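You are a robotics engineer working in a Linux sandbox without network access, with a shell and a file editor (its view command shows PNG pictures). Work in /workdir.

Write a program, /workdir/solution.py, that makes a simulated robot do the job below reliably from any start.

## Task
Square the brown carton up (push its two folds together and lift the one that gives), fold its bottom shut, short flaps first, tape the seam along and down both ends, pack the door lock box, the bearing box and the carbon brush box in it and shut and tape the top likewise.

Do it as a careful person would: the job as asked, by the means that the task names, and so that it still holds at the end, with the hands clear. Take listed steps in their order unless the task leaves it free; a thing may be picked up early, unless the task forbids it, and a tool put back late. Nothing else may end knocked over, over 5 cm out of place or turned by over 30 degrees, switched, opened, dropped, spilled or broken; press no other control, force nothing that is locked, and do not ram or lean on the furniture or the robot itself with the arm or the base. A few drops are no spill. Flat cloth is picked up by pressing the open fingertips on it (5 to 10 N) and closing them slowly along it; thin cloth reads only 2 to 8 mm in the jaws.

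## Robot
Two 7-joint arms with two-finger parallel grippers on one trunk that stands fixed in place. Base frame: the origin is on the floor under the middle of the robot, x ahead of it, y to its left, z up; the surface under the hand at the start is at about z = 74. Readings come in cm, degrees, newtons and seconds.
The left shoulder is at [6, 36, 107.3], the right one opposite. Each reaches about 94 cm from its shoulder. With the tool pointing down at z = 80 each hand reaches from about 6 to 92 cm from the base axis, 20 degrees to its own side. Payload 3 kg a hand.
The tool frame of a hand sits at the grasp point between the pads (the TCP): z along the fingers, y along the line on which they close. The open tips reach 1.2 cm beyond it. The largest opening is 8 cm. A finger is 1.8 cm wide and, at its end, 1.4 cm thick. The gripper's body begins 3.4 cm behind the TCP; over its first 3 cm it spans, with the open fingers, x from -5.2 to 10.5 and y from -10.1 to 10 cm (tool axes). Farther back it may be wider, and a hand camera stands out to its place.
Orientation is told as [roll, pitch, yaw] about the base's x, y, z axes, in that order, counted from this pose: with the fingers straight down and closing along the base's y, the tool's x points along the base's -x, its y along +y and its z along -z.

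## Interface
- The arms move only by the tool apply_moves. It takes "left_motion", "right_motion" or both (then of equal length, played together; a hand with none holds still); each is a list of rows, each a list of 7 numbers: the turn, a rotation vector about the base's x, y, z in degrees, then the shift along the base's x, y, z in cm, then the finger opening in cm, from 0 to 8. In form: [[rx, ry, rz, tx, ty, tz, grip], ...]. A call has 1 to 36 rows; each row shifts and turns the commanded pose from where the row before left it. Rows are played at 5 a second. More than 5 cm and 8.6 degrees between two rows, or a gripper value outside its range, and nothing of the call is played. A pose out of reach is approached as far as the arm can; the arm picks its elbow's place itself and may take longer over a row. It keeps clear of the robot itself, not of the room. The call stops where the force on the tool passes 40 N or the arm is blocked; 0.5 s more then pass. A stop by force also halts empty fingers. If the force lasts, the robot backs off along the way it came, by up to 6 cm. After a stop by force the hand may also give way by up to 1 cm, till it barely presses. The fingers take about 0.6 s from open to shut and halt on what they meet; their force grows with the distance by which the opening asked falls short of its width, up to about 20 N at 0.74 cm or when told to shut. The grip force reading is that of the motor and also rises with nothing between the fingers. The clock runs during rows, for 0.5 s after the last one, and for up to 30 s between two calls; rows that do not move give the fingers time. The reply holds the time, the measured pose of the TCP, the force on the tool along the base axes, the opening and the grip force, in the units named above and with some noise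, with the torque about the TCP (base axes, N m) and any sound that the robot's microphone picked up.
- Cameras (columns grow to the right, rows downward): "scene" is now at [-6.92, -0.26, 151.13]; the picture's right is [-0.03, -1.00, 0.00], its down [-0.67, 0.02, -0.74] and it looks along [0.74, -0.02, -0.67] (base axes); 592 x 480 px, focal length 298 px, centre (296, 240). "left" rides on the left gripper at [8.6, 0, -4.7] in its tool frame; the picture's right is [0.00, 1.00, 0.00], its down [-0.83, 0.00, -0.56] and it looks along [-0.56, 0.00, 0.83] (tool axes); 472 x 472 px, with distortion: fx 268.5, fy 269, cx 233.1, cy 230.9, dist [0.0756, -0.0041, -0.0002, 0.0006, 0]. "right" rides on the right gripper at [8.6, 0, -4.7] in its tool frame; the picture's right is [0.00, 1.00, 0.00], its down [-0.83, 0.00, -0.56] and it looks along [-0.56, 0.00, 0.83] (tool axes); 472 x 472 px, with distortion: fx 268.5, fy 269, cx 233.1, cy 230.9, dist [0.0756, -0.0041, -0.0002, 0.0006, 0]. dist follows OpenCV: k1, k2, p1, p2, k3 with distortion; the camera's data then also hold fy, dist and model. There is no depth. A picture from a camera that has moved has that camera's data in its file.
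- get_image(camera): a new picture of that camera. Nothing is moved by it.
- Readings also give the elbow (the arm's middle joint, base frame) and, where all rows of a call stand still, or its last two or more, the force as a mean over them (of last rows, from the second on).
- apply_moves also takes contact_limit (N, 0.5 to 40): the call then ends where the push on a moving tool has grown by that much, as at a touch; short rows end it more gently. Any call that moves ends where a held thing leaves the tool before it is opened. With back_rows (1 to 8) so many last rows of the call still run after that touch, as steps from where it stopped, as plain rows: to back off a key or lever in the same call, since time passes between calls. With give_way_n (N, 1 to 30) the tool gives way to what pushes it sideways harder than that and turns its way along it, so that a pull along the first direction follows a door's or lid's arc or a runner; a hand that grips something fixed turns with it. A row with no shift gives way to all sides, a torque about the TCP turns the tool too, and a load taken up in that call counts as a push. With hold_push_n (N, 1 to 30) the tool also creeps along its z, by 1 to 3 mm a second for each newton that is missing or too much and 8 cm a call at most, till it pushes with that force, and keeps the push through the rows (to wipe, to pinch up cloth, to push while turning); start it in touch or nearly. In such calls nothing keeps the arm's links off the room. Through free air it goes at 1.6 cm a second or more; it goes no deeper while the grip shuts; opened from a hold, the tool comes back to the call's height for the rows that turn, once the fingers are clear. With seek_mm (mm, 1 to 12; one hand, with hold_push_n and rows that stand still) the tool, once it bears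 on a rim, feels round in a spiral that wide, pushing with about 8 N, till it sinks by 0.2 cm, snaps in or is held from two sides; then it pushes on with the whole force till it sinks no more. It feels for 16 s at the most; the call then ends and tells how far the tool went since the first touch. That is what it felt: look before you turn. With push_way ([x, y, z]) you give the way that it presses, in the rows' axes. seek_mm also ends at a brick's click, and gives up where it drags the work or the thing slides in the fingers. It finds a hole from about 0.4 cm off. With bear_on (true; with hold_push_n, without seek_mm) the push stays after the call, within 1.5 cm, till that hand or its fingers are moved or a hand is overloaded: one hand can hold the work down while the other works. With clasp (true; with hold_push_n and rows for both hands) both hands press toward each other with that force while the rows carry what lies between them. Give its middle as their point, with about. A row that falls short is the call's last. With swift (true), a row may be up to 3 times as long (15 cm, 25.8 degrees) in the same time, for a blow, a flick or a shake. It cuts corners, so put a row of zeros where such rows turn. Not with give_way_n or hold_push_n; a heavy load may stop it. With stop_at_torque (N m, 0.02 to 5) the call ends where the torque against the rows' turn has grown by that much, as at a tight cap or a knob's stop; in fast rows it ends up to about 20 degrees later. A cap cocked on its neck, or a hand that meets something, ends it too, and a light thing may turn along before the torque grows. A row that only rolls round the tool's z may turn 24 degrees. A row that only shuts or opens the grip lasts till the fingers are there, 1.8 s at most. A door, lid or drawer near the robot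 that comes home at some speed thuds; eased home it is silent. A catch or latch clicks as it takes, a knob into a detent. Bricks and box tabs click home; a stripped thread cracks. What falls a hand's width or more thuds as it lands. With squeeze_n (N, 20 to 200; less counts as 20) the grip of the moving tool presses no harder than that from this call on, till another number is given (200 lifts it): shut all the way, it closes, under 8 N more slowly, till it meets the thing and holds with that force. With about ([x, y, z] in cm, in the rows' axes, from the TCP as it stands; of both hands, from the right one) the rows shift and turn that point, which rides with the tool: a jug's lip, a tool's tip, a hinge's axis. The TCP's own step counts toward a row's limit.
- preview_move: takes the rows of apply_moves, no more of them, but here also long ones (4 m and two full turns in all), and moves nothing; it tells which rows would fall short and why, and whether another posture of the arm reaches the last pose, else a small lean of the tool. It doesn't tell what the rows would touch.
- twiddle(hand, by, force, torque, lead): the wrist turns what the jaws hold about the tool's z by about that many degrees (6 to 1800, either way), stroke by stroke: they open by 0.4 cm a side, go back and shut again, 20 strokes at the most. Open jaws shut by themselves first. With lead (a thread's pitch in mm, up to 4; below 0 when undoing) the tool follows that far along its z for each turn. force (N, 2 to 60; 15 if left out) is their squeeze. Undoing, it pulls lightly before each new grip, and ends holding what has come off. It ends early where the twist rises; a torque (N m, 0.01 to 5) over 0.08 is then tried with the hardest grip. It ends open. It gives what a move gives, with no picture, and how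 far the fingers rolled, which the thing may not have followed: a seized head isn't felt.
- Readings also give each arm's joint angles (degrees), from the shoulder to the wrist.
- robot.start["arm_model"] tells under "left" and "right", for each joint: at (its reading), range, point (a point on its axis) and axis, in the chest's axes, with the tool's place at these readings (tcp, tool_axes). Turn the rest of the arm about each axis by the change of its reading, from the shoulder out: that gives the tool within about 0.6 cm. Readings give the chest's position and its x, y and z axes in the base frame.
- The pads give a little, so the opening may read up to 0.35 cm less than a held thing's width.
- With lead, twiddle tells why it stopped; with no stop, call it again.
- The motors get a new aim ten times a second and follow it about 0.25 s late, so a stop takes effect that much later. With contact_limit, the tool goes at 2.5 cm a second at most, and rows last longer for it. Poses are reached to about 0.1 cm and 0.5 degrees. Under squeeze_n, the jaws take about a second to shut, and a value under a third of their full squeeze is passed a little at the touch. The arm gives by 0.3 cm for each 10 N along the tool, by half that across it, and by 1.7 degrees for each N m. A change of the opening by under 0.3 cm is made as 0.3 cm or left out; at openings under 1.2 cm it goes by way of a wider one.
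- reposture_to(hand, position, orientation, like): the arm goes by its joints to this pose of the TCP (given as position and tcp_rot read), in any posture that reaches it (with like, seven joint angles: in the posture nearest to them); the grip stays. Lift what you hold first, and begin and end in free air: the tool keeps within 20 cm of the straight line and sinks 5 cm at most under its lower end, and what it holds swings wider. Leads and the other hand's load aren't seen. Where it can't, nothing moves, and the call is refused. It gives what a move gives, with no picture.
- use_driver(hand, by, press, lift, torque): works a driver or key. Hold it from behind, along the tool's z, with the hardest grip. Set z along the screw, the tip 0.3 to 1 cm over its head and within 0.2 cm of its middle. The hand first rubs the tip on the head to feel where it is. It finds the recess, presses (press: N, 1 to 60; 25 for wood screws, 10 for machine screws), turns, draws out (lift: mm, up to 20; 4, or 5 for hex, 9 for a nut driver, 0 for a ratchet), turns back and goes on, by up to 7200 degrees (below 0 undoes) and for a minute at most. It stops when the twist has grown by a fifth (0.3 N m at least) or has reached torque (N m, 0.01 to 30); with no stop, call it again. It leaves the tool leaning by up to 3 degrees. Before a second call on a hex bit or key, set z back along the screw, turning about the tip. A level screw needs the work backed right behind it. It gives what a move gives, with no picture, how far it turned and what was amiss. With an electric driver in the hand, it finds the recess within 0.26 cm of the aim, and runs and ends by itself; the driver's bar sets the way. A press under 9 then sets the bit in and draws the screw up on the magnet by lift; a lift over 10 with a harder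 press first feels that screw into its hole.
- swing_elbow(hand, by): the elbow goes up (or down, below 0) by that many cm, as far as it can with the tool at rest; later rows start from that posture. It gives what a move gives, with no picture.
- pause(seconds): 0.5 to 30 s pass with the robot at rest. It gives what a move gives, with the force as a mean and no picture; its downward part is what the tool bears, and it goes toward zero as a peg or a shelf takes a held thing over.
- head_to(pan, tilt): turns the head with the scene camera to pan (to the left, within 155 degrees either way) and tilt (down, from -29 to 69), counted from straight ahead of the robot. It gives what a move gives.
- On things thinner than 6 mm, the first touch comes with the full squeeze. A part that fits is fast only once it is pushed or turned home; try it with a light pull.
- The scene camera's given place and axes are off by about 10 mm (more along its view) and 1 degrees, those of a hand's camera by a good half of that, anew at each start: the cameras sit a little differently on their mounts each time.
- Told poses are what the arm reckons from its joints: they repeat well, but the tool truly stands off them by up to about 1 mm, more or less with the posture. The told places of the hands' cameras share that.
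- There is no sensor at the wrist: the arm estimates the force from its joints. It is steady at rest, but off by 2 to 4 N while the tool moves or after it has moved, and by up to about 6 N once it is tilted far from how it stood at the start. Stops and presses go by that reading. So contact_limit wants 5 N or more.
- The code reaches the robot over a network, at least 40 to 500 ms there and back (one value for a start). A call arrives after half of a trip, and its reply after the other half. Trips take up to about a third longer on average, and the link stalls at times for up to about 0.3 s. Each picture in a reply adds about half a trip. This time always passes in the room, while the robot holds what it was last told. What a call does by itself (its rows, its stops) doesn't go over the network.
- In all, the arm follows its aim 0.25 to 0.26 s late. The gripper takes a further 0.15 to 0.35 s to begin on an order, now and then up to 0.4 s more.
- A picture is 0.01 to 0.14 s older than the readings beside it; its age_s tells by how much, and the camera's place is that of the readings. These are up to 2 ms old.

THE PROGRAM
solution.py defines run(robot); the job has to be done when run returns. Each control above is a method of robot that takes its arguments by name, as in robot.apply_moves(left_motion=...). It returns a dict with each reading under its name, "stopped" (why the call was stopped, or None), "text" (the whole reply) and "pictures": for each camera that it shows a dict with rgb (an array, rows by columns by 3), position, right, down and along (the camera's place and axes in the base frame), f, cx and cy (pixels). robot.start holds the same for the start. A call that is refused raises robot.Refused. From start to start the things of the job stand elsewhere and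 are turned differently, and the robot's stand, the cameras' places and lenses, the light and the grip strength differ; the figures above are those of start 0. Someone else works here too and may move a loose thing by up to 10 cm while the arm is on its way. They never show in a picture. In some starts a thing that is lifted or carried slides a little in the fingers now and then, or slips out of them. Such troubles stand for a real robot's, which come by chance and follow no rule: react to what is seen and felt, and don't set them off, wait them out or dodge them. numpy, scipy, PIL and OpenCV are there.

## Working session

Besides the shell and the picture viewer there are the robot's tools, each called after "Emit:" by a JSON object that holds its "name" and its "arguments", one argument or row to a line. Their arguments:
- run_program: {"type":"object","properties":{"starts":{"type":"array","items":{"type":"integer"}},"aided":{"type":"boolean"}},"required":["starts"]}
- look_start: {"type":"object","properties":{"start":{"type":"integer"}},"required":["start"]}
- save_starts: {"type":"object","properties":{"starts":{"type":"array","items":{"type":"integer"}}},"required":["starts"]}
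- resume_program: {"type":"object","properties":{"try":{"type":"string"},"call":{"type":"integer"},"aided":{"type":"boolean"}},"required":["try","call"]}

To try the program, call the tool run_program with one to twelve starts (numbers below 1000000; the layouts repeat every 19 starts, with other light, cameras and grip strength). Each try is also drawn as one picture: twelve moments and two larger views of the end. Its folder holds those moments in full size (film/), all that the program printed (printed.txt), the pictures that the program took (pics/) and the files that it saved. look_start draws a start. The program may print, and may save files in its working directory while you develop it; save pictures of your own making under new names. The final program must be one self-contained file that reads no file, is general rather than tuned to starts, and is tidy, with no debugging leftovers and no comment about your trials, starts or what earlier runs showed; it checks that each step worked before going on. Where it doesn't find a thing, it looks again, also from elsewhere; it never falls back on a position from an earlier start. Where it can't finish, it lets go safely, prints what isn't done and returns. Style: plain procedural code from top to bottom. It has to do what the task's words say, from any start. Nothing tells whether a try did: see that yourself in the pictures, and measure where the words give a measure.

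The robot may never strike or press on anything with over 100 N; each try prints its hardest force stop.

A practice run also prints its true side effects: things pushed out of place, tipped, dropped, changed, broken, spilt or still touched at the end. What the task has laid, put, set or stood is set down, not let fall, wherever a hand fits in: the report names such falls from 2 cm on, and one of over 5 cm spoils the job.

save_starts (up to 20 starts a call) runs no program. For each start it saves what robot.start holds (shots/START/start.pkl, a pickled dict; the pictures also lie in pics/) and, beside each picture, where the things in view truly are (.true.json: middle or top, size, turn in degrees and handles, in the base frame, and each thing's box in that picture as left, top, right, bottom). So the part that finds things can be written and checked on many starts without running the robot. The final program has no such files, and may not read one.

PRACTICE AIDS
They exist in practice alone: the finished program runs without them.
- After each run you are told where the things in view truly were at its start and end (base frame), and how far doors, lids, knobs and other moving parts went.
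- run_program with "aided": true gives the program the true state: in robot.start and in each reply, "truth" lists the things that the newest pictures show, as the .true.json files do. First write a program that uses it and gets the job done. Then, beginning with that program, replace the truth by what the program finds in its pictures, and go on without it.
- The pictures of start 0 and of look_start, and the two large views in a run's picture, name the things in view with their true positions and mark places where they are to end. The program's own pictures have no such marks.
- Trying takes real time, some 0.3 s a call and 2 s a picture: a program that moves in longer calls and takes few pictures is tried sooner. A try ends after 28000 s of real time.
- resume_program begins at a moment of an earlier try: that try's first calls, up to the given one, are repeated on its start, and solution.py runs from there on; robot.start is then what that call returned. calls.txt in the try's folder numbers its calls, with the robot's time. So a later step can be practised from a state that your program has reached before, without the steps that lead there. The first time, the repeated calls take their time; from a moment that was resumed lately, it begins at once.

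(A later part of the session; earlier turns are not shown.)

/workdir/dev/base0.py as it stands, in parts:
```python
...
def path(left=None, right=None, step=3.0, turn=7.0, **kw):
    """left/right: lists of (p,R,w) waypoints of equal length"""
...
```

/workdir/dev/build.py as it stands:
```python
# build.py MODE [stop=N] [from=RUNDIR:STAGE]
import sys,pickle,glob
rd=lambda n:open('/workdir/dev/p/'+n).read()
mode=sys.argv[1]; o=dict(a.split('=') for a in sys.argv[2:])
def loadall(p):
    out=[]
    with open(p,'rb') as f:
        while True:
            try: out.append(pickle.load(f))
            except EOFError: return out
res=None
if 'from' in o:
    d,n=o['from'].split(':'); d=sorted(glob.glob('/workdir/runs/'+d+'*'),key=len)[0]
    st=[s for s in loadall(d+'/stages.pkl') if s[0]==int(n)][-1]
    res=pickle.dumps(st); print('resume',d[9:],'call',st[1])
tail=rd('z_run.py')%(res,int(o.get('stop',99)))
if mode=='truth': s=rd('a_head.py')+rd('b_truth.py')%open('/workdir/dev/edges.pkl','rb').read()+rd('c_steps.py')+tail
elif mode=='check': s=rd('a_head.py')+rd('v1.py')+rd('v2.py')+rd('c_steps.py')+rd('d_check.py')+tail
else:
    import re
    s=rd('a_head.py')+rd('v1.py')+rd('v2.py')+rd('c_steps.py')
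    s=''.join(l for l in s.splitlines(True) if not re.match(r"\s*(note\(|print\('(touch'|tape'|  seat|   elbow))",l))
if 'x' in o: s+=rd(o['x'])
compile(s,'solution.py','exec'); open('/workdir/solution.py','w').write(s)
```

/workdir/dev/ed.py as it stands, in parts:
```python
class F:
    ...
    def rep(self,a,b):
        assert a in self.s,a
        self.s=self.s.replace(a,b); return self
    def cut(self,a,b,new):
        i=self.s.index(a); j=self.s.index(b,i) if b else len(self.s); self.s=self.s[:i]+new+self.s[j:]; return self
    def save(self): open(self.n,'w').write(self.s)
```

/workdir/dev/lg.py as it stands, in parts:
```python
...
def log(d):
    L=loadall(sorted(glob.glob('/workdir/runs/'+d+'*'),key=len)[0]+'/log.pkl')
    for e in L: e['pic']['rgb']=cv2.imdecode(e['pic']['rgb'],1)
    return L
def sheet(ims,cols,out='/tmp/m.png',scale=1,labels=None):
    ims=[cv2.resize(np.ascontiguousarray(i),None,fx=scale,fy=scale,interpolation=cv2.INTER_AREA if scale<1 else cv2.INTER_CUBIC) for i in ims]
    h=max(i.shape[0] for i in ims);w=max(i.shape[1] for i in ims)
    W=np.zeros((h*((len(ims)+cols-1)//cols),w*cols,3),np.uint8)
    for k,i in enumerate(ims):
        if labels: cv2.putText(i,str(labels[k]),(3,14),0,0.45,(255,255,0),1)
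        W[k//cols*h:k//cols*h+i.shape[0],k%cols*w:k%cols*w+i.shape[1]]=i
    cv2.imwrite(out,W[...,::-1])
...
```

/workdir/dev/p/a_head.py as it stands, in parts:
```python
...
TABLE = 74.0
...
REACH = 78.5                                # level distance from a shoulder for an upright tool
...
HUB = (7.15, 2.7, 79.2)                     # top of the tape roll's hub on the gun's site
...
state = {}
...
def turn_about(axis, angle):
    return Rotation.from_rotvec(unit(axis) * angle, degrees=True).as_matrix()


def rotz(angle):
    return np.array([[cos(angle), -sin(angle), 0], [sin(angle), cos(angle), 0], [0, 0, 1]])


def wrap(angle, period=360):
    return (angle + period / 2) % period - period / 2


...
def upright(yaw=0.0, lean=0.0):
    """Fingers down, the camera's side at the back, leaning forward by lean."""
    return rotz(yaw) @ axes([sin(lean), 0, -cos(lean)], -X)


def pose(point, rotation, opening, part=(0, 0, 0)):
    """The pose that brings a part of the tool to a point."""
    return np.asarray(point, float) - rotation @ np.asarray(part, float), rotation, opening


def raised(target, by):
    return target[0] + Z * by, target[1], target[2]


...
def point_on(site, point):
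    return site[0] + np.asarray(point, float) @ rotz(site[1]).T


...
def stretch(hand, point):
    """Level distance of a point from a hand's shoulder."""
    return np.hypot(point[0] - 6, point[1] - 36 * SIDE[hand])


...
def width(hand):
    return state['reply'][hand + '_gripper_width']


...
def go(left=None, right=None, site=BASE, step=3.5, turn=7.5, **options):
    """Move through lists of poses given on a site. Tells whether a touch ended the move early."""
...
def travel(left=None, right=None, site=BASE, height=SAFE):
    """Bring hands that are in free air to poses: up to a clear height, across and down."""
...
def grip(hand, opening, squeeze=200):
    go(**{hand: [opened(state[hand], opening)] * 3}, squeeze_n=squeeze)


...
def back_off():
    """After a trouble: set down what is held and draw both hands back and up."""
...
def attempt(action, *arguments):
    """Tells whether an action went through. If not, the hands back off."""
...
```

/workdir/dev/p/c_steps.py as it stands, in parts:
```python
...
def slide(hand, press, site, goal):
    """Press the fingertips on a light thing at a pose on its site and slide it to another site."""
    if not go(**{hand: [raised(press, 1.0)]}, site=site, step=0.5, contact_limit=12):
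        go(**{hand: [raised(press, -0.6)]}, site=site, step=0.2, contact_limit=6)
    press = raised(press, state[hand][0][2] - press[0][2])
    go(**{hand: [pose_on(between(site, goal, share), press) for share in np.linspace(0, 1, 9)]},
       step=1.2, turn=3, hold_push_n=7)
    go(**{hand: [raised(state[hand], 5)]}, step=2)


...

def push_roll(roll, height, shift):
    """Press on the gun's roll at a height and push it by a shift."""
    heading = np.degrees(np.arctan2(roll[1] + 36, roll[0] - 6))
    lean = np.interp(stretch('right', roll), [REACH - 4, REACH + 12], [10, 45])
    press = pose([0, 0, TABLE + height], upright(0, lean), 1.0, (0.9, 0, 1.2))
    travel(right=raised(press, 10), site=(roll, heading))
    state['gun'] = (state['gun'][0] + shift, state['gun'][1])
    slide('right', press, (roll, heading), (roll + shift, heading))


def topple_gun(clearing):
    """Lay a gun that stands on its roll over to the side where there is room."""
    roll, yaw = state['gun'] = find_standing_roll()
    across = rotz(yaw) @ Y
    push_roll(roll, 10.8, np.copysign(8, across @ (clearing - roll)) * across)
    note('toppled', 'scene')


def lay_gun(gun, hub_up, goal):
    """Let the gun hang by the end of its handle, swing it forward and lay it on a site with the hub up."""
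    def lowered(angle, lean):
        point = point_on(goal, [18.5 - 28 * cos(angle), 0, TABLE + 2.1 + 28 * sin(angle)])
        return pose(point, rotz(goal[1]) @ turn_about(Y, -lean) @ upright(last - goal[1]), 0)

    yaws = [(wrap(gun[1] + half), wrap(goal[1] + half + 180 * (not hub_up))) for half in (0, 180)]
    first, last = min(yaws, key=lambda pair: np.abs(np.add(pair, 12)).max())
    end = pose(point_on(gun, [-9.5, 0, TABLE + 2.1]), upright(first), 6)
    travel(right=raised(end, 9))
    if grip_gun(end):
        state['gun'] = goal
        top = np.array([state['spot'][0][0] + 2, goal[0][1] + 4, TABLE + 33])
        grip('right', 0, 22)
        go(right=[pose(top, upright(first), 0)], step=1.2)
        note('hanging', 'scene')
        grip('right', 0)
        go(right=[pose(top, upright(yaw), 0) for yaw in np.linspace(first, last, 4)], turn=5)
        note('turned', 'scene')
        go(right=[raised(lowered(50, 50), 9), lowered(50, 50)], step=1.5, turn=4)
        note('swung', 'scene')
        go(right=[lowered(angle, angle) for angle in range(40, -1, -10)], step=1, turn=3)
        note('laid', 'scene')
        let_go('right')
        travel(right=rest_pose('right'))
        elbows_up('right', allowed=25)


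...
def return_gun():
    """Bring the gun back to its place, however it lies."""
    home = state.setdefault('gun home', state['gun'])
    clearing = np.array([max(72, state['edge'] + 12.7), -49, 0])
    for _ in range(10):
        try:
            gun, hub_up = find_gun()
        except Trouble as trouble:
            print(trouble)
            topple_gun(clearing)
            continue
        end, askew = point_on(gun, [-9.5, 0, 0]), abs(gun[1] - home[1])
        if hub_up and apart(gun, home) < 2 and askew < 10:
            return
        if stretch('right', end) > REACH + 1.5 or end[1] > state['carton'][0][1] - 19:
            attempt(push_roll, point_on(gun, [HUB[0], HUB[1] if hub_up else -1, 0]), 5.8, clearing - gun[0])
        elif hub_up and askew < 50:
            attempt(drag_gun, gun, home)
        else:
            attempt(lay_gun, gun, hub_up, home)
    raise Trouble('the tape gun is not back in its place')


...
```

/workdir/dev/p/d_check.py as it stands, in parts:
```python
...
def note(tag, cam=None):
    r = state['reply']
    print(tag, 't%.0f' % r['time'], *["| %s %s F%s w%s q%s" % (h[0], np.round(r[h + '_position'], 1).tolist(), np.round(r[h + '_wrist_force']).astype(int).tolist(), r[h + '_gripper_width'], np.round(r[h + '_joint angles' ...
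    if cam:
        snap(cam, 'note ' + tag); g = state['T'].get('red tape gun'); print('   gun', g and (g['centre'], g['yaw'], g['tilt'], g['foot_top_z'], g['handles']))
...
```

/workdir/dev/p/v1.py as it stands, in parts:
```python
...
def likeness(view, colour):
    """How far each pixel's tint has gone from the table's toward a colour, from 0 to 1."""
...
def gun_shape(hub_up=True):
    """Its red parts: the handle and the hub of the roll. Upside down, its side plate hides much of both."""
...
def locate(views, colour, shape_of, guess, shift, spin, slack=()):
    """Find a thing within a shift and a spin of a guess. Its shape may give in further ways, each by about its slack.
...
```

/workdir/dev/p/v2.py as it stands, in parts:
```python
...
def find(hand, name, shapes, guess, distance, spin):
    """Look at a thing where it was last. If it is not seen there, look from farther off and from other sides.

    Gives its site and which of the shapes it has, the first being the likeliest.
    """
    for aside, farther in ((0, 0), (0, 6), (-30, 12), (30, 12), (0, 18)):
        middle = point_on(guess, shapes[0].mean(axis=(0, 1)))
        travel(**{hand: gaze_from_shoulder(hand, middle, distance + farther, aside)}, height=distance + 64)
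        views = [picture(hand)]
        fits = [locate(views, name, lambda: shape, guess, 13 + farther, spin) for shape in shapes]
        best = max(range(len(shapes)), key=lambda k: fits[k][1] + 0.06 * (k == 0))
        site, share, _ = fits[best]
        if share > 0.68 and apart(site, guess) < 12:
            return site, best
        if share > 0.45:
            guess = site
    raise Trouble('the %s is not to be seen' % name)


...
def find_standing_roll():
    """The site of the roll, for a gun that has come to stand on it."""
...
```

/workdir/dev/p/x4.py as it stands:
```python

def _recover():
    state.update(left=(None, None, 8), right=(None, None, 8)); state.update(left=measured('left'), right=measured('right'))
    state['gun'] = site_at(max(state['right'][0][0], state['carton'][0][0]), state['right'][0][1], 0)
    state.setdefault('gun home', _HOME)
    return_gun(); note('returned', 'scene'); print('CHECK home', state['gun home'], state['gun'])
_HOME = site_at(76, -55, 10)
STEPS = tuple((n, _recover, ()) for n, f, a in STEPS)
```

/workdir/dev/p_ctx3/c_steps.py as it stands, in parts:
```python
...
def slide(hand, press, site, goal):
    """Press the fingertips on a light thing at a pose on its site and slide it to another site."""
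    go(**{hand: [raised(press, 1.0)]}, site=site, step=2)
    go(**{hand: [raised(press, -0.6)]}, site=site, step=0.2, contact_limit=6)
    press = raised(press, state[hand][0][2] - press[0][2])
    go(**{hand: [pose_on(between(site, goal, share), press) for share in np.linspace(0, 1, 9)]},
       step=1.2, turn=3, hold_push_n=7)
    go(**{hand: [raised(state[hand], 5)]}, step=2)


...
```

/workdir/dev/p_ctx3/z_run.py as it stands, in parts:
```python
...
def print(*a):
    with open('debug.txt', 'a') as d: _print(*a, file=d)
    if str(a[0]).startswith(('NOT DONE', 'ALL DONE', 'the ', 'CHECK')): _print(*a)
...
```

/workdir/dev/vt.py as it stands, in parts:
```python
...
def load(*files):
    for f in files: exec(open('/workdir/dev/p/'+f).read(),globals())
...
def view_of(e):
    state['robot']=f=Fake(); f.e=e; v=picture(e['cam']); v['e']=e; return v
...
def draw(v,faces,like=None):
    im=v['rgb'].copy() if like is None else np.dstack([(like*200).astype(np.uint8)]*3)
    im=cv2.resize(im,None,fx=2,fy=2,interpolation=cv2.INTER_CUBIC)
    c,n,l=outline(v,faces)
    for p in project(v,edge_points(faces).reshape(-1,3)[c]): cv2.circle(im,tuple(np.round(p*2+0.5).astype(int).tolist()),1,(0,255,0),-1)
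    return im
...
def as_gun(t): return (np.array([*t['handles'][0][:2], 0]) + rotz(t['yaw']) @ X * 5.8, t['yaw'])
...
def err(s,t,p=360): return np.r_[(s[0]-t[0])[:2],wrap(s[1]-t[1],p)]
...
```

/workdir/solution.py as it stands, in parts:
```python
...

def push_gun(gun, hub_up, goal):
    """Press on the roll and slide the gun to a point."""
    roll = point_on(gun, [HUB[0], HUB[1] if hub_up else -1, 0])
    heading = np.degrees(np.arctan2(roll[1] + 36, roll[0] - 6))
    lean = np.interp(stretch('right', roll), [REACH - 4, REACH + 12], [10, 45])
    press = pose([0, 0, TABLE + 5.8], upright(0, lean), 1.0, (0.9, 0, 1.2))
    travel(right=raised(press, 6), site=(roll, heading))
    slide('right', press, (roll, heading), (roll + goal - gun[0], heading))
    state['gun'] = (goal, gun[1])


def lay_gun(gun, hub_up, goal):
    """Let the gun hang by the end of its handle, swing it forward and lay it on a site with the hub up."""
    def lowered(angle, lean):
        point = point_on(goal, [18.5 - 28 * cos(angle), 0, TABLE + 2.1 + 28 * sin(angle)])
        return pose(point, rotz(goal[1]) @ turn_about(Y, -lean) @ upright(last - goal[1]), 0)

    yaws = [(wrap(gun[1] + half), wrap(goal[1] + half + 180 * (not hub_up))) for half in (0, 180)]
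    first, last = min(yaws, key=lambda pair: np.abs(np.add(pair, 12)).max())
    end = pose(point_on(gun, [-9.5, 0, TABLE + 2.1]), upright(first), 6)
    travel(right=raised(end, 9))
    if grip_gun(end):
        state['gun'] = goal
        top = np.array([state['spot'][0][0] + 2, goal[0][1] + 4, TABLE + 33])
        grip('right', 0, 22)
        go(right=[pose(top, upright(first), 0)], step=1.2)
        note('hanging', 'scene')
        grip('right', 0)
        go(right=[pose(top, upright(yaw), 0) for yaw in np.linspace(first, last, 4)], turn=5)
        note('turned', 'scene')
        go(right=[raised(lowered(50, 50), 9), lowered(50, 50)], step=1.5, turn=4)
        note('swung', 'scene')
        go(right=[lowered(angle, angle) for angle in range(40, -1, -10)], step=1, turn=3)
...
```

```bash
cd /workdir/dev; for r in 049_start102 050_start60 051_start101 052_start103; do echo == $r; grep -v "^      c" ../runs/$r/debug.txt | cut -c1-170 | awk '/see/{ if ($0 ~ /share 0.[0-3]/) next} {print}' | cut -c1-150; done; cat lg.py
```

```text
== 049_start102
# 0 recover call 0 t 285.2
  see find tape gun [ 76.1 -27.3] 171.3 share 0.42 [] moved [ 7.6 -1.8] ERR [-10.08   0.54] 16.3 
  see find tape gun [ 76.2 -27.1] 170.2 share 0.45 [] moved [ 7.7 -1.6] ERR [-9.98  0.71] 15.2 
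  see find tape gun [ 90.1 -29.7] -14.7 share 0.51 [] moved [21.6 -4.2] ERR [ 3.95 -1.83] 10.3 
  see find tape gun [109.1 -35.2] -18.7 share 0.50 [] moved [19.  -5.6] ERR [22.99 -7.39] 6.3 
the tape gun is not to be seen
  see find_standing_roll tape [ 81.5 -25.8] 151.1 share 0.56 [] moved [13.  -0.3]  
toppled t334 | l [44.0, 35.0, 108.0] F[0, 0, 1] w8.0 q[20, -32, -17, 147, -10, 64, 10] | r [78.3, -32.7, 90.7] F[0, 0, 0] w0.99 q[-13, 37, 18, 96, -14
   gun ([76.6, -44.9, 76.7], 148.0, 176, [72.7, 80.8], [[83.6, -51.3, 76.1]])
  see find tape gun [ 83.7 -45.3] 328.3 share 0.45 [] moved [  6.  -12.5] ERR [4.99 2.93] 0.3 
  see find tape gun [ 82.5 -50.7] 147.6 share 0.47 [] moved [  4.9 -18. ] ERR [ 3.83 -2.51] -0.4 
  see find tape gun [ 78.6 -48.4] 148.4 share 0.97 [] moved [  1.  -15.6] ERR [-0.05 -0.16] 0.4 
  see find tape gun [ 90.8 -55.8] -31.9 share 0.57 [] moved [12.2 -7.4] ERR [12.1  -7.59] 0.1 
  see find tape gun [ 78.5 -48.2] 148.1 share 0.98 [] moved [-0.1  0.2] ERR [-0.16  0.03] 0.1 
  see find tape gun [ 85.  -56.6] -30.5 share 0.41 [] moved [13.  -7.6] ERR [12.15 -7.27] 0.5 
  see find tape gun [ 72.5 -49.4] 149.5 share 0.96 [] moved [ 0.5 -0.4] ERR [-0.32 -0.08] 0.5 
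hanging t377 | l [44.0, 35.0, 108.0] F[1, -1, -1] w8.0 q[20, -32, -17, 147, -10, 64, 10] | r [65.9, -54.5, 107.1] F[-1, -1, -5] w2.2 q[-28, 14, 12, 10
   gun ([62.5, -50.5, 95.1], 149.0, 114, [79.9, 110.3], [[64.9, -53.9, 103.6]])
turned t382 | l [44.0, 35.0, 108.0] F[1, 0, -1] w8.0 q[20, -32, -17, 147, -10, 64, 10] | r [65.9, -54.5, 107.0] F[-1, -2, -3] w2.2 q[-32, 14, 16, 101,
   gun ([60.7, -54.8, 95.1], -158.0, 114, [79.9, 110.3], [[64.9, -54.9, 103.6]])
a held thing slipped from the fingers
  see find tape gun [ 70.7 -30.5] -47.5 share 0.55 [] moved [-8. 28.]  
  see find tape gun [ 71.5 -30.9] -48.3 share 0.51 [] moved [-7.3 27.6]  
the tape gun is not to be seen
NOT DONE: recover - Trouble('the roll of tape is not to be seen') | line ['_recover:1450', 'return_gun:1155', 'topple_gun:1091', 'find_standing_roll:5
trouble t411 | l [44.0, 35.0, 108.0] F[0, -1, 0] w8.0 q[20, -32, -17, 147, -10, 64, 10] | r [68.9, -60.8, 114.3] F[-1, 0, 0] w8.0 q[-31, 23, 13, 77, -
   gun None
== 050_start60
# 0 recover call 0 t 306.8
the tape gun is not to be seen
NOT DONE: recover - Trouble('the roll of tape is not to be seen') | line ['_recover:1450', 'return_gun:1155', 'topple_gun:1091', 'find_standing_roll:5
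trouble t342 | l [44.0, 35.0, 108.0] F[2, -1, -2] w8.0 q[11, -31, -9, 147, -5, 63, 6] | r [56.0, -50.3, 114.2] F[1, 0, 0] w8.0 q[-42, -8, 25, 116, 3, 
   gun None
== 051_start101
# 0 recover call 0 t 839.0
  see find tape gun [106.9 -19.7] 13.9 share 0.41 [] moved [27.1  1.1] ERR [13.25  1.77] 10.9 
  see find tape gun [ 92.6 -23.6] -165.1 share 0.52 [] moved [12.8 -2.7] ERR [-1.04 -2.07] 11.9 
  see find tape gun [ 93.4 -21.3] -341.1 share 0.50 [] moved [0.8 2.3] ERR [-0.2   0.25] 15.9 
the tape gun is not to be seen
  see find_standing_roll tape [ 86.2 -21.6] -173.5 share 0.54 [] moved [ 6.4 -0.8]  
NOT DONE: recover - Trouble('stopped in row 5 (right hand): the force on the tool passed its limit at 40 N (the readings are from after the stop); the
trouble t886 | l [44.0, 34.9, 108.1] F[-1, 1, 0] w7.98 q[36, -35, -31, 146, -19, 66, 18] | r [87.0, -24.1, 86.1] F[-2, -1, 2] w0.94 q[14, 54, -7, 76, 
   gun ([90.1, -22.5, 78.9], -174.0, 90, [67.6, 90.3], [[99.4, -21.5, 77.2]])
== 052_start103
# 0 recover call 0 t 763.9
  see find tape gun [ 57.8 -20.7] -4.5 share 0.54 [] moved [-6.1 18.6] ERR [0.04 1.13] 14.5 
  see find tape gun [ 47.7 -18.9] 157.0 share 0.43 [] moved [-10.1   1.7] ERR [-10.04   2.84] -4.0 
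  see find tape gun [ 62.1 -22.2] -19.0 share 0.43 [] moved [ 4.3 -1.6] ERR [ 4.31 -0.46] 0.0 
  see find tape gun [ 57.7 -22.2] -16.7 share 0.46 [] moved [-0.1 -1.6] ERR [-0.06 -0.44] 2.3 
  see find tape gun [ 57.5 -22.5] -17.3 share 0.49 [] moved [-0.4 -1.8] ERR [-0.32 -0.71] 1.7 
the tape gun is not to be seen
  see find_standing_roll tape [ 64.6 -23.7] -15.5 share 0.45 [] moved [ 0.6 15.5]  
toppled t814 | l [44.1, 35.0, 108.0] F[0, -1, 0] w7.99 q[19, -31, -16, 147, -9, 64, 9] | r [63.1, -31.2, 90.4] F[-1, 1, 0] w0.99 q[-24, 17, 28, 129, -
   gun ([58.3, -30.2, 78.2], -18.0, 90, [64.7, 91.7], [[50.0, -27.4, 74.6]])
  see find tape gun [ 58.1 -31.4] -18.6 share 0.55 [] moved [-4.3  0. ] ERR [ 2.62 -2.18] -0.6 
  see find tape gun [ 55.6 -30.1] -15.6 share 0.41 [] moved [-2.5  1.3] ERR [ 0.13 -0.88] 2.4 
  see find tape gun [ 55.6 -30.3] -16.1 share 0.46 [] moved [-2.6  1.1] ERR [ 0.07 -1.07] 1.9 
  see find tape gun [ 55.8 -28.4] -18.0 share 0.45 [] moved [-2.3  3. ] ERR [0.31 0.79] 0.0 
  see find tape gun [ 55.8 -28.3] -16.8 share 0.46 [] moved [-2.3  3.1] ERR [0.33 0.93] 1.2 
  see find tape gun [ 56.3 -28.3] -3.1 share 0.52 [] moved [-1.8  3.1] ERR [0.82 0.91] 14.9 
  see find tape gun [ 56.2 -29.7] -8.1 share 0.43 [] moved [-2.   1.7] ERR [ 0.66 -0.48] 9.9 
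  see find tape gun [ 55.1 -29.9] -16.8 share 0.45 [] moved [-1.2 -1.6] ERR [-0.39 -0.73] 1.2 
  see find tape gun [ 55.  -30.1] -17.0 share 0.49 [] moved [-1.3 -1.8] ERR [-0.47 -0.92] 1.0 
the tape gun is not to be seen
  see find_standing_roll tape [ 60.7 -30.5] -17.8 share 0.58 [] moved [-1.8  0.9]  
  see find_standing_roll tape [ 69.2 -33. ] -196.7 share 0.47 [] moved [ 6.8 -1.6]  
toppled t864 | l [44.0, 35.0, 108.0] F[1, 0, -3] w7.99 q[19, -31, -16, 147, -9, 64, 9] | r [58.9, -38.0, 90.6] F[0, 2, -1] w1.02 q[-36, 10, 32, 138, -
   gun ([56.5, -36.7, 78.1], -22.0, 90, [64.3, 91.9], [[48.4, -33.4, 74.3]])
  see find tape gun [ 56.3 -37.9] -21.7 share 0.54 [] moved [-1.9  0.3] ERR [ 2.5 -2.3] 0.3 
  see find tape gun [ 53.9 -36.6] -20.3 share 0.41 [] moved [-2.4  1.3] ERR [ 0.08 -1.02] 1.7 
  see find tape gun [ 43.2 -32.9] -199.8 share 0.53 [] moved [-13.   5.] ERR [-10.54   2.66] 2.2 
  see find tape gun [ 52.5 -36.3] -24.4 share 0.53 [] moved [ 9.3 -3.4]  
  see find tape gun [ 51.9 -36. ] -24.7 share 0.44 [] moved [ 8.6 -3.1]  
  see find tape gun [ 54.1 -36.1] -12.3 share 0.44 [] moved [1.6 0.1] ERR [ 0.3  -0.57] 9.7 
  see find tape gun [ 53.3 -36.3] -20.8 share 0.46 [] moved [ 0.8 -0. ] ERR [-0.48 -0.72] 1.2 
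  see find tape gun [ 53.2 -36.5] -20.5 share 0.50 [] moved [ 0.7 -0.2] ERR [-0.58 -0.93] 1.5 
the tape gun is not to be seen
  see find_standing_roll tape [ 59.8 -37.6] -21.1 share 0.64 [] moved [1.6 0.5]  
  see find_standing_roll tape [ 59.9 -37.6] -21.1 share 0.60 [] moved [1.7 0.5]  
toppled t910 | l [44.0, 35.0, 108.0] F[0, 1, -3] w7.99 q[19, -31, -16, 147, -9, 64, 9] | r [57.6, -45.2, 90.5] F[-2, -2, -2] w0.95 q[-41, 10, 30, 139,
   gun ([52.8, -42.3, 78.0], -27.0, 90, [63.9, 92.1], [[45.2, -38.4, 73.9]])
the tape gun is not to be seen
NOT DONE: recover - Trouble('the roll of tape is not to be seen') | line ['_recover:1450', 'return_gun:1155', 'topple_gun:1091', 'find_standing_roll:5
trouble t939 | l [44.0, 35.0, 108.0] F[0, 0, -1] w7.99 q[19, -31, -16, 147, -9, 64, 9] | r [47.4, -48.6, 114.4] F[-1, 1, -1] w7.99 q[-38, -24, 18, 131
   gun None
import pickle,glob,cv2,numpy as np,sys
def loadall(p):
    out=[]
    with open(p,'rb') as f:
        while True:
            try: out.append(pickle.load(f))
            except EOFError: return out
def log(d):
    L=loadall(sorted(glob.glob('/workdir/runs/'+d+'*'),key=len)[0]+'/log.pkl')
    for e in L: e['pic']['rgb']=cv2.imdecode(e['pic']['rgb'],1)
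    return L
def sheet(ims,cols,out='/tmp/m.png',scale=1,labels=None):
    ims=[cv2.resize(np.ascontiguousarray(i),None,fx=scale,fy=scale,interpolation=cv2.INTER_AREA if scale<1 else cv2.INTER_CUBIC) for i in ims]
    h=max(i.shape[0] for i in ims);w=max(i.shape[1] for i in ims)
    W=np.zeros((h*((len(ims)+cols-1)//cols),w*cols,3),np.uint8)
    for k,i in enumerate(ims):
        if labels: cv2.putText(i,str(labels[k]),(3,14),0,0.45,(255,255,0),1)
        W[k//cols*h:k//cols*h+i.shape[0],k%cols*w:k%cols*w+i.shape[1]]=i
    cv2.imwrite(out,W[...,::-1])
if __name__=='__main__':
    ims=[];lab=[]
    for d in sys.argv[4:]:
        for i,e in enumerate(log(d)):
            if any(k in e['tag']+' '+e.get('shape','')+' '+e['cam'] for k in sys.argv[3].split(',')): ims.append(e['pic']['rgb']);lab.append(f"{d} {i} {e['tag']} {e.get('shape','')}")
    sheet(ims,int(sys.argv[1]),scale=float(sys.argv[2]),labels=lab)
```

```bash
cd /workdir/dev; python lg.py 3 0.8 scene 049_start102 051_start101 052_start103; grep -n "turned t382" -A8 ../runs/049_start102/debug.txt | cut -c1-230; tail -8 ../runs/051_start101/debug.txt | cut -c1-200; head -5 ../runs/050_start60/debug.txt | cut -c1-200
```

```text
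57:turned t382 | l [44.0, 35.0, 108.0] F[1, 0, -1] w8.0 q[20, -32, -17, 147, -10, 64, 10] | r [65.9, -54.5, 107.0] F[-1, -2, -3] w2.2 q[-32, 14, 16, 101, -4, 66, -37] 
58-   gun ([60.7, -54.8, 95.1], -158.0, 114, [79.9, 110.3], [[64.9, -54.9, 103.6]])
59-      c45 apply t383.7 | l [44.0, 35.0, 108.0] F[0, 1, 0] w8.0 | r [72.7, -56.5, 106.9] F[0, -1, 1] w0.0  stopped in row 7 (right hand): the held thing left the tool; the commanded pose is now the measured one
60-a held thing slipped from the fingers
61-      c46 apply t386.1 | l [44.0, 35.0, 108.0] F[0, 0, 0] w8.0 | r [75.1, -54.7, 104.5] F[0, -2, 2] w8.0  
62-  see find tape gun [ 78.2 -45.2] -46.4 share 0.17 [] moved [-0.5 13.3] ERR [  7.71 -15.33] 3.6 
63-  see find tape gun [ 78.2 -44.4] -46.4 share 0.34 [] moved [-0.6 14.1] ERR [  7.64 -14.55] 3.6 
64-      c48 apply t388.4 | l [44.0, 35.0, 108.0] F[1, 0, 1] w8.0 | r [72.8, -54.1, 110.0] F[0, -1, 1] w8.0  
65-  see find tape gun [ 75.9 -45. ] -62.7 share 0.18 [] moved [-2.9 13.5] ERR [  5.36 -15.17] -12.7 
  see find_standing_roll tape [ 82.9 -20.8] -18.3 share 0.26 [] moved [3.1 0.1]  
      c15 apply t878.0 | l [44.0, 35.0, 108.1] F[-1, 1, 0] w7.98 | r [86.5, -21.6, 96.3] F[1, 0, 1] w0.91  
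      c16 apply t882.1 | l [44.0, 35.0, 108.0] F[-1, 1, 0] w7.98 | r [86.5, -21.5, 87.3] F[0, 0, 2] w0.91  
      c17 apply t884.5 | l [44.0, 35.0, 108.0] F[-1, 1, 0] w7.98 | r [86.5, -21.4, 86.1] F[0, 2, 3] w0.91  stopped in row 8 (right hand): the force on the tool changed by as much as was asked; the com
      c18 apply t886.1 | l [44.0, 34.9, 108.1] F[-1, 1, 0] w7.98 | r [87.0, -24.1, 86.1] F[-2, -1, 2] w0.94  stopped in row 5 (right hand): the force on the tool passed its limit at 40 N (the readings
NOT DONE: recover - Trouble('stopped in row 5 (right hand): the force on the tool passed its limit at 40 N (the readings are from after the stop); the commanded pose is now the measured one') | line [
trouble t886 | l [44.0, 34.9, 108.1] F[-1, 1, 0] w7.98 q[36, -35, -31, 146, -19, 66, 18] | r [87.0, -24.1, 86.1] F[-2, -1, 2] w0.94 q[14, 54, -7, 76, 12, 25, -9] 
   gun ([90.1, -22.5, 78.9], -174.0, 90, [67.6, 90.3], [[99.4, -21.5, 77.2]])
# 0 recover call 0 t 306.8
      c1 apply t310.2 | l [44.0, 35.0, 108.0] F[0, 0, 0] w8.0 | r [62.6, -44.5, 104.4] F[2, 1, -1] w8.0 thud, thud, thud 
      c3 apply t313.6 | l [44.0, 35.0, 108.0] F[1, 0, 0] w8.0 | r [60.1, -44.2, 110.0] F[0, 2, -2] w8.0  
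      c5 apply t318.1 | l [44.0, 35.0, 108.0] F[1, 0, 0] w8.0 | r [59.8, -39.0, 115.4] F[0, 0, -1] w8.0  
      c7 apply t324.8 | l [44.0, 35.0, 108.0] F[2, 0, -1] w8.0 | r [58.3, -49.0, 115.4] F[0, 1, -1] w8.0  
```

View /tmp/m.png

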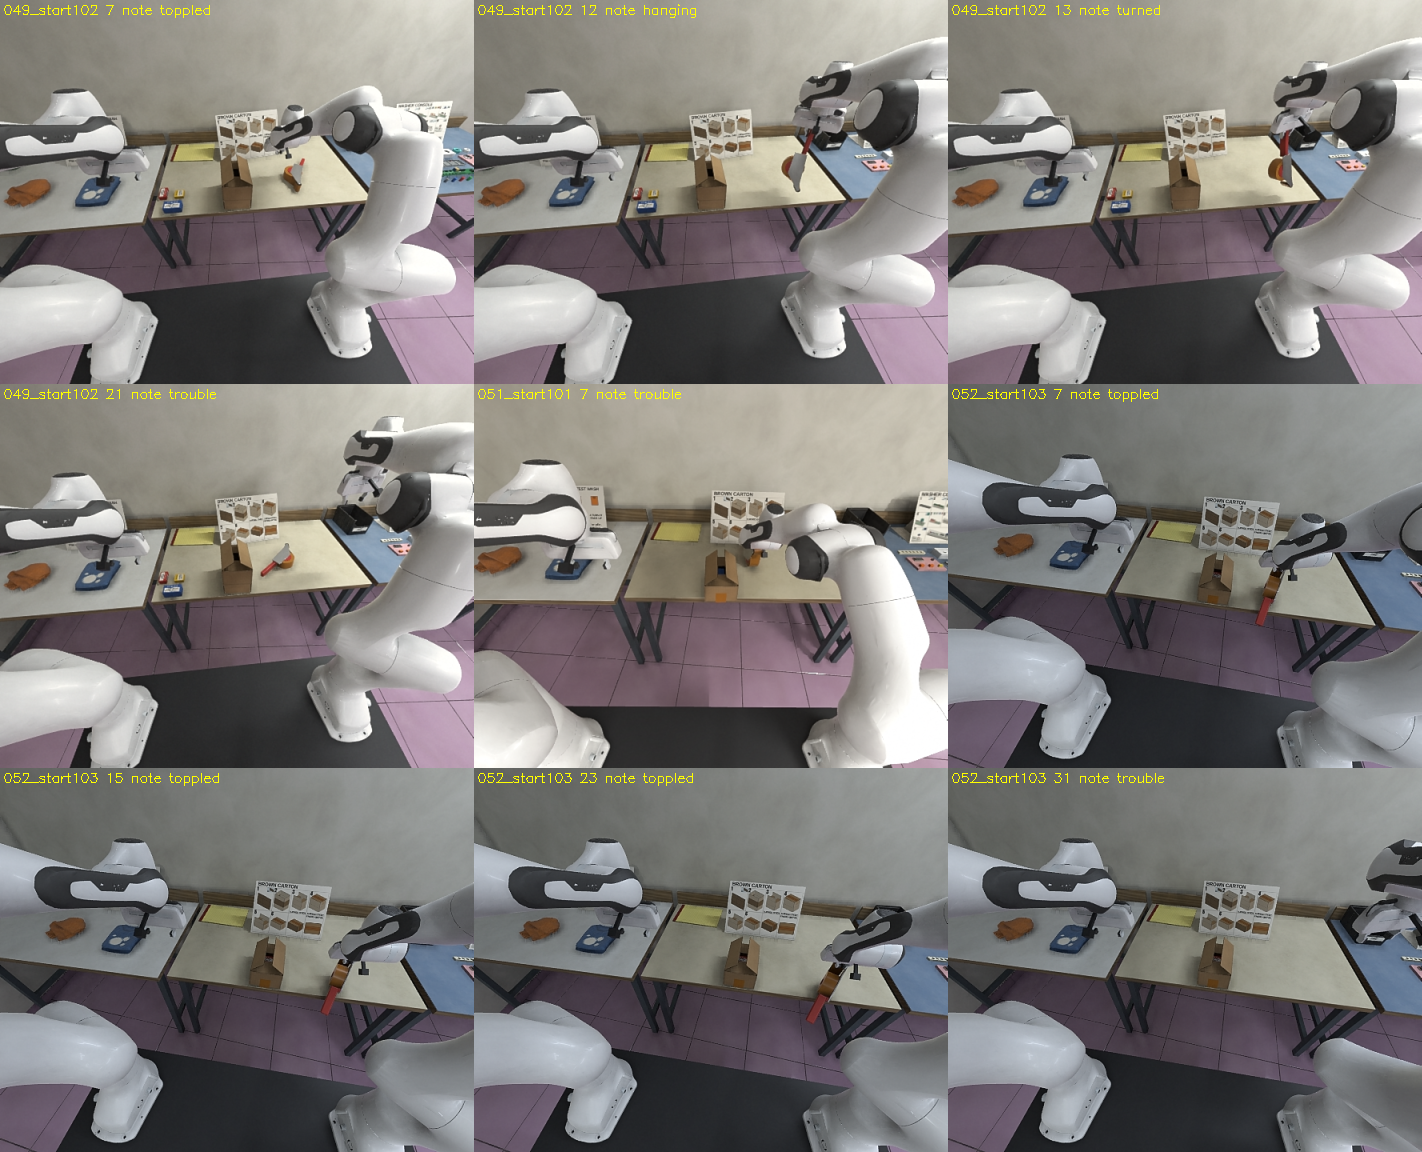

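```bash
cd /workdir/dev; cat > t17.py <<'E'
import vt,sys,time; from vt import *
vt.load('a_head.py','v1.py'); globals().update(vars(vt))
E=[e for e in log('049_start102') if 'return_gun' in e['tag']][-7:-2]
t=[e['truth'].get('red tape gun') for e in E if 'red tape gun' in e['truth']][-1]; print(t)
ims=[]
for e in E:
    state.update(e['state']); v=view_of(e); g=as_gun(t)
    r=locate([v],'tape gun',lambda:gun_shape(False),g,2,10); print(r[1],err(r[0],g))
    f=point_on(r[0],gun_shape(False))
    ims+= [draw(v,f)[:640],draw(v,f,likeness(v,'tape gun'))[:640]]
sheet(ims,4,out='/tmp/a.png',scale=0.42)
E
python t17.py
```

```text
{'name': 'red tape gun', 'centre': [71.4, -33.6, 76.7], 'size': [30.7, 12.5, 5.8], 'yaw': -50.0, 'tilt': 176, 'foot_top_z': [72.7, 80.8], 'handles': [[66.8, -25.4, 76.1]]}
0.6801886082245088 [ 0.143295    0.27257537 -3.53136933]
0.49130337114767064 [ 0.68550468 -0.43488238  0.10751592]
0.9325650547520908 [-0.316357    0.1777417   1.30542217]
0.4697141181928955 [ 0.40794951 -0.32021127  2.0093114 ]
0.5033883959079011 [ 0.91872481 -1.02878398  1.68761361]
```

View /tmp/a.png

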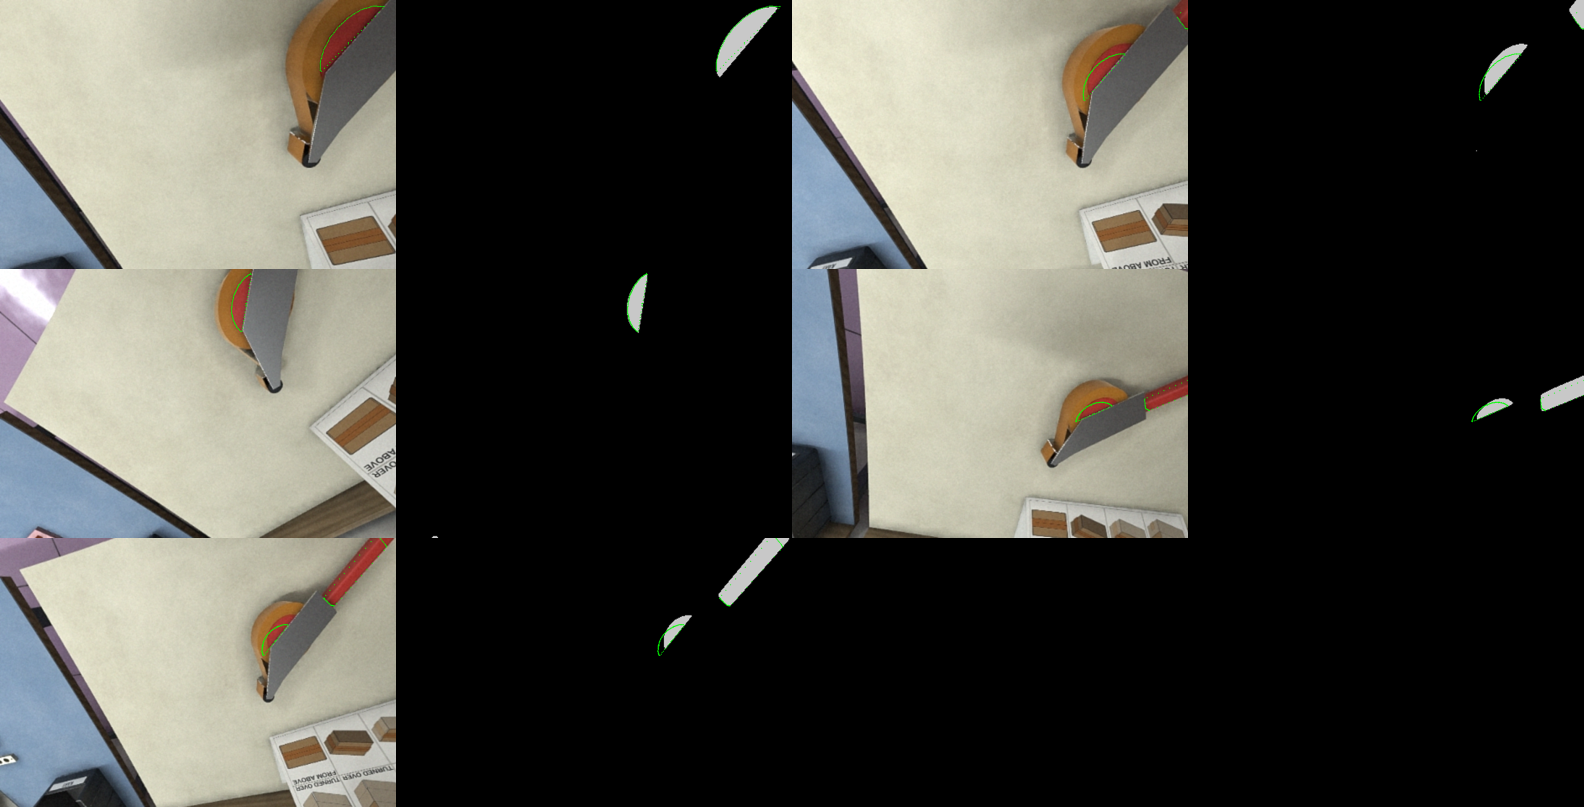

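```bash
cd /workdir/dev; cat > /tmp/e1.py <<'E'
import sys; sys.path.insert(0,'/workdir/dev')
from ed import F
F('v2.py').rep("(30, 12), (0, 18)):","(30, 12), (0, 18), (0, 3)):").save()
f=F('c_steps.py')
f.rep('''    if not go(**{hand: [raised(press, 1.0)]}, site=site, step=0.5, contact_limit=12):
        go(**{hand: [raised(press, -0.6)]}, site=site, step=0.2, contact_limit=6)
''','''    go(**{hand: [raised(press, 1.0)]}, site=site, step=2)
    go(**{hand: [raised(press, -0.6)]}, site=site, step=0.2, contact_limit=6)
''')
f.cut('def push_roll(','def lay_gun(','''def push_gun(gun, hub_up, goal):
    """Press on the roll and slide the gun to a point."""
    roll = point_on(gun, [HUB[0], HUB[1] if hub_up else -1, 0])
    heading = np.degrees(np.arctan2(roll[1] + 36, roll[0] - 6))
    lean = np.interp(stretch('right', roll), [REACH - 4, REACH + 12], [10, 45])
    press = pose([0, 0, TABLE + 5.8], upright(0, lean), 1.0, (0.9, 0, 1.2))
    travel(right=raised(press, 6), site=(roll, heading))
    slide('right', press, (roll, heading), (roll + goal - gun[0], heading))
    state['gun'] = (goal, gun[1])


def tip_gun(standing, goal):
    """Take a gun that stands on its roll by that roll, carry it to a point and tip it over there, hub up."""
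    roll, yaw = state['gun'] = standing
    rotation = upright(wrap(yaw + 12, 180) - 12, 20)
    top = pose(roll + Z * (TABLE + 9.3), rotation, 8)
    tipped = pose(goal + Z * (TABLE + 9), turn_about(rotz(yaw) @ X, 40) @ rotation, 0)
    travel(right=raised(top, 12))
    go(right=[top], step=0.5, contact_limit=12)
    grip('right', 0)
    note('pinched', 'scene')
    if width('right') > 4:
        state['gun'] = goal, yaw
        go(right=[pose(point + Z * (TABLE + 11), rotation, 0) for point in (roll, goal)] + [raised(tipped, 1)], step=1.5, turn=4)
        go(right=[tipped], step=0.3, contact_limit=12)
        note('tipped', 'scene')
    grip('right', 8)
    back_off()
    note('toppled', 'scene')


''')
f.rep("            topple_gun(clearing)\n","            attempt(tip_gun, find_standing_roll(), clearing)\n")
f.rep("attempt(push_roll, point_on(gun, [HUB[0], HUB[1] if hub_up else -1, 0]), 5.8, clearing - gun[0])","attempt(push_gun, gun, hub_up, clearing)").save()
E
python /tmp/e1.py; python build.py check x=x4.py
```

```text
(no output)
```

Emit:
{"name": "resume_program", "arguments": {
  "try": "048_start102",
  "call": 142,
  "aided": true
}}

```text
start 102: the program ran to its end; ended at 418 s after 57 calls; force stops 0; side effects: none; picture: runs/053_start102/film.png
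truly, at the start (base frame, cm): brown carton middle [66.0, -12.8, 74.2], turned -80.0 degrees; door lock box middle [64.7, 18.5, 76.0], turned 158.0 degrees; brown carton inside top [61.6, -13.6, 81.3], turned -80.0 degrees; bearing box middle [83.3, 24.3, 75.0], turned -155.0 degrees; carbon brush box middle [83.4, 8.0, 75.3], turned 49.0 degrees; brown carton back bottom flap middle [59.9, -28.1, 75.1], turned to 0.0 degrees (shut 90.0, open 0.0); brown carton front bottom flap middle [57.5, -14.3, 74.2], turned to 0.0 degrees (shut 90.0, open 0.0); brown carton left bottom flap middle [57.4, -11.3, 74.8], turned to 0.0 degrees (shut 90.0, open 0.0); brown carton back wall middle [68.4, -26.6, 75.1], turned to 178.0 degrees (shut 90.0, open 0.0); brown carton left wall middle [65.5, -9.8, 74.8], turned to 2.0 degrees (shut 90.0, open 0.0); brown carton back top flap middle [76.9, -25.1, 75.1], turned to 0.0 degrees (shut 90.0, open 0.0); brown carton front top flap middle [74.5, -11.3, 74.2], turned to 0.0 degrees (shut 90.0, open 0.0); brown carton left top flap middle [73.6, -8.4, 74.8], turned to 0.0 degrees (shut 90.0, open 0.0)
truly, at the end (base frame, cm): brown carton middle [62.3, -13.1, 86.1], turned 0.0 degrees; door lock box middle [56.0, 28.0, 76.0], turned 90.0 degrees; brown carton inside top [62.3, -5.9, 90.6], turned 0.0 degrees; bearing box middle [66.0, 26.0, 75.0], turned 180.0 degrees; carbon brush box middle [67.1, 34.9, 75.3], turned 0.0 degrees; brown carton front bottom flap middle [62.3, -10.3, 93.3], turned to 53.2 degrees (shut 90.0, open 0.0); brown carton back bottom flap middle [62.9, -1.6, 93.4], turned to 53.2 degrees (shut 90.0, open 0.0); brown carton left bottom flap middle [56.0, -6.1, 90.9], turned to 89.5 degrees (shut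 90.0, open 0.0); brown carton back wall middle [62.9, 1.2, 86.1], turned to 92.8 degrees (shut 90.0, open 0.0)
truly, parts that move: brown carton back bottom flap turns from 90 (shut) to 0 (open) degrees: 0 at the start, 0 to 53.2 on the way, 53.2 at the end; brown carton front bottom flap turns from 90 (shut) to 0 (open) degrees: 0 at the start, 0 to 53.2 on the way, 53.2 at the end; brown carton left bottom flap turns from 90 (shut) to 0 (open) degrees: 0 at the start, 0 to 89.5 on the way, 89.5 at the end; brown carton back wall turns from 90 (shut) to 0 (open) degrees: 178 at the start, 92.8 to 178 on the way, 92.8 at the end; brown carton left wall turns from 90 (shut) to 0 (open) degrees: 2 at the start, 2 to 87.2 on the way, 87.2 at the end; brown carton back top flap turns from 90 (shut) to 0 (open) degrees: 0 at the start, 0 to 0 on the way, 0 at the end; brown carton front top flap turns from 90 (shut) to 0 (open) degrees: 0 at the start, 0 to 0.1 on the way, 0.1 at the end; brown carton left top flap turns from 90 (shut) to 0 (open) degrees: 0 at the start, 0 to 0 on the way, -0 at the end
the tape gun is not to be seen
CHECK home (array([ 78.74842614, -58.50180019,   0.        ]), 22.98261328761176) (array([ 78.35261664, -58.51368496,   0.        ]), 22.29842000194006)
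ALL DONE 418.3
```

Emit:
{"name": "resume_program", "arguments": {
  "try": "048_start101",
  "call": 411,
  "aided": true
}}

```text
start 101: the program ran to its end; ended at 959 s after 58 calls; force stops 0; side effects: none; picture: runs/054_start101/film.png
truly, at the start (base frame, cm): brown carton middle [78.5, -23.9, 74.2], turned -103.0 degrees; door lock box middle [70.8, 2.7, 76.0], turned -47.0 degrees; brown carton inside top [74.2, -22.9, 81.3], turned -103.0 degrees; bearing box middle [84.4, -1.2, 75.0], turned -13.0 degrees; carbon brush box middle [73.6, 17.4, 75.3], turned -16.0 degrees; brown carton back bottom flap middle [66.9, -35.6, 75.1], turned to 0.0 degrees (shut 90.0, open 0.0); brown carton right bottom flap middle [66.6, -38.6, 74.4], turned to -0.0 degrees (shut 90.0, open 0.0); brown carton front bottom flap middle [70.1, -22.0, 74.2], turned to 0.0 degrees (shut 90.0, open 0.0); brown carton left bottom flap middle [71.1, -19.1, 74.8], turned to 0.0 degrees (shut 90.0, open 0.0); brown carton back wall middle [75.3, -37.5, 75.1], turned to 178.0 degrees (shut 90.0, open 0.0); brown carton left wall middle [79.2, -21.0, 74.8], turned to 2.0 degrees (shut 90.0, open 0.0)
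truly, at the end (base frame, cm): brown carton middle [69.2, 1.4, 79.2], turned -1.0 degrees; door lock box middle [69.4, -4.6, 79.0], turned 89.0 degrees; red tape gun middle [71.1, -50.4, 76.9], turned -180.0 degrees
truly, parts that move: brown carton back bottom flap turns from 90 (shut) to 0 (open) degrees: 0 at the start, 0 to 0 on the way, 0 at the end; brown carton right bottom flap turns from 90 (shut) to 0 (open) degrees: -0 at the start, -0 to 89.7 on the way, 89.7 at the end; brown carton front bottom flap turns from 90 (shut) to 0 (open) degrees: 0 at the start, 0 to 90 on the way, 90 at the end; brown carton left bottom flap turns from 90 (shut) to 0 (open) degrees: 0 at the start, 0 to 0 on the way, 0 at the end; brown carton back wall turns from 90 (shut) to 0 (open) degrees: 178 at the start, 91.7 to 178 on the way, 91.7 at the end; brown carton left wall turns from 90 (shut) to 0 (open) degrees: 2 at the start, 2 to 88.3 on the way, 88.3 at the end; brown carton back top flap turns from 90 (shut) to 0 (open) degrees: 50.5 at the start, 50.5 to 50.5 on the way, 50.5 at the end; brown carton right top flap turns from 90 (shut) to 0 (open) degrees: 88.1 at the start, 88.1 to 88.1 on the way, 88.1 at the end
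the tape gun is not to be seen
NOT DONE: recover - Trouble('the tape gun is not back in its place') | line ['_recover:1463', 'return_gun:1179']
```

Emit:
{"name": "resume_program", "arguments": {
  "try": "048_start103",
  "call": 355,
  "aided": true
}}

```text
start 103: the program ran to its end; ended at 856 s after 39 calls; force stops 0; side effects: none; picture: runs/055_start103/film.png
truly, at the start (base frame, cm): brown carton middle [64.2, -8.6, 74.2], turned -100.0 degrees; door lock box middle [59.4, 23.8, 76.0], turned -119.0 degrees; brown carton inside top [59.8, -7.9, 81.3], turned -100.0 degrees; bearing box middle [82.5, 18.4, 75.0], turned 117.0 degrees; carbon brush box middle [72.6, 15.0, 75.3], turned 25.0 degrees; brown carton back wall middle [61.8, -22.4, 75.1], turned to 178.0 degrees (shut 90.0, open 0.0); brown carton back bottom flap middle [53.3, -21.0, 75.1], turned to 0.0 degrees (shut 90.0, open 0.0); brown carton back top flap middle [70.3, -23.9, 75.1], turned to 0.0 degrees (shut 90.0, open 0.0); brown carton front bottom flap middle [55.7, -7.2, 74.2], turned to 0.0 degrees (shut 90.0, open 0.0); brown carton front top flap middle [72.7, -10.1, 74.2], turned to 0.0 degrees (shut 90.0, open 0.0); brown carton left wall middle [64.7, -5.7, 74.8], turned to 2.0 degrees (shut 90.0, open 0.0); brown carton left bottom flap middle [56.6, -4.3, 74.8], turned to 0.0 degrees (shut 90.0, open 0.0); brown carton left top flap middle [72.8, -7.1, 74.8], turned to 0.0 degrees (shut 90.0, open 0.0)
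truly, at the end (base frame, cm): brown carton middle [62.5, 2.1, 79.2], turned -4.0 degrees; carbon brush box middle [62.4, -3.9, 81.6], turned 87.0 degrees
truly, parts that move: brown carton back wall turns from 90 (shut) to 0 (open) degrees: 178 at the start, 92 to 178 on the way, 92 at the end; brown carton back bottom flap turns from 90 (shut) to 0 (open) degrees: 0 at the start, 0 to 0 on the way, 0 at the end; brown carton back top flap turns from 90 (shut) to 0 (open) degrees: 0 at the start, 0 to 49.9 on the way, 49.9 at the end; brown carton front bottom flap turns from 90 (shut) to 0 (open) degrees: 0 at the start, 0 to 0 on the way, 0 at the end; brown carton front top flap turns from 90 (shut) to 0 (open) degrees: 0 at the start, 0 to 49.5 on the way, 49.5 at the end; brown carton left wall turns from 90 (shut) to 0 (open) degrees: 2 at the start, 2 to 88 on the way, 88 at the end; brown carton left bottom flap turns from 90 (shut) to 0 (open) degrees: 0 at the start, 0 to 0 on the way, 0 at the end; brown carton left top flap turns from 90 (shut) to 0 (open) degrees: 0 at the start, 0 to 88.3 on the way, 88.3 at the end
the tape gun is not to be seen
CHECK home (array([ 83.22856848, -51.71744472,   0.        ]), -4.715698766042038) (array([ 83.25034699, -51.79395005,   0.        ]), -4.495585461631464)
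ALL DONE 855.9
```

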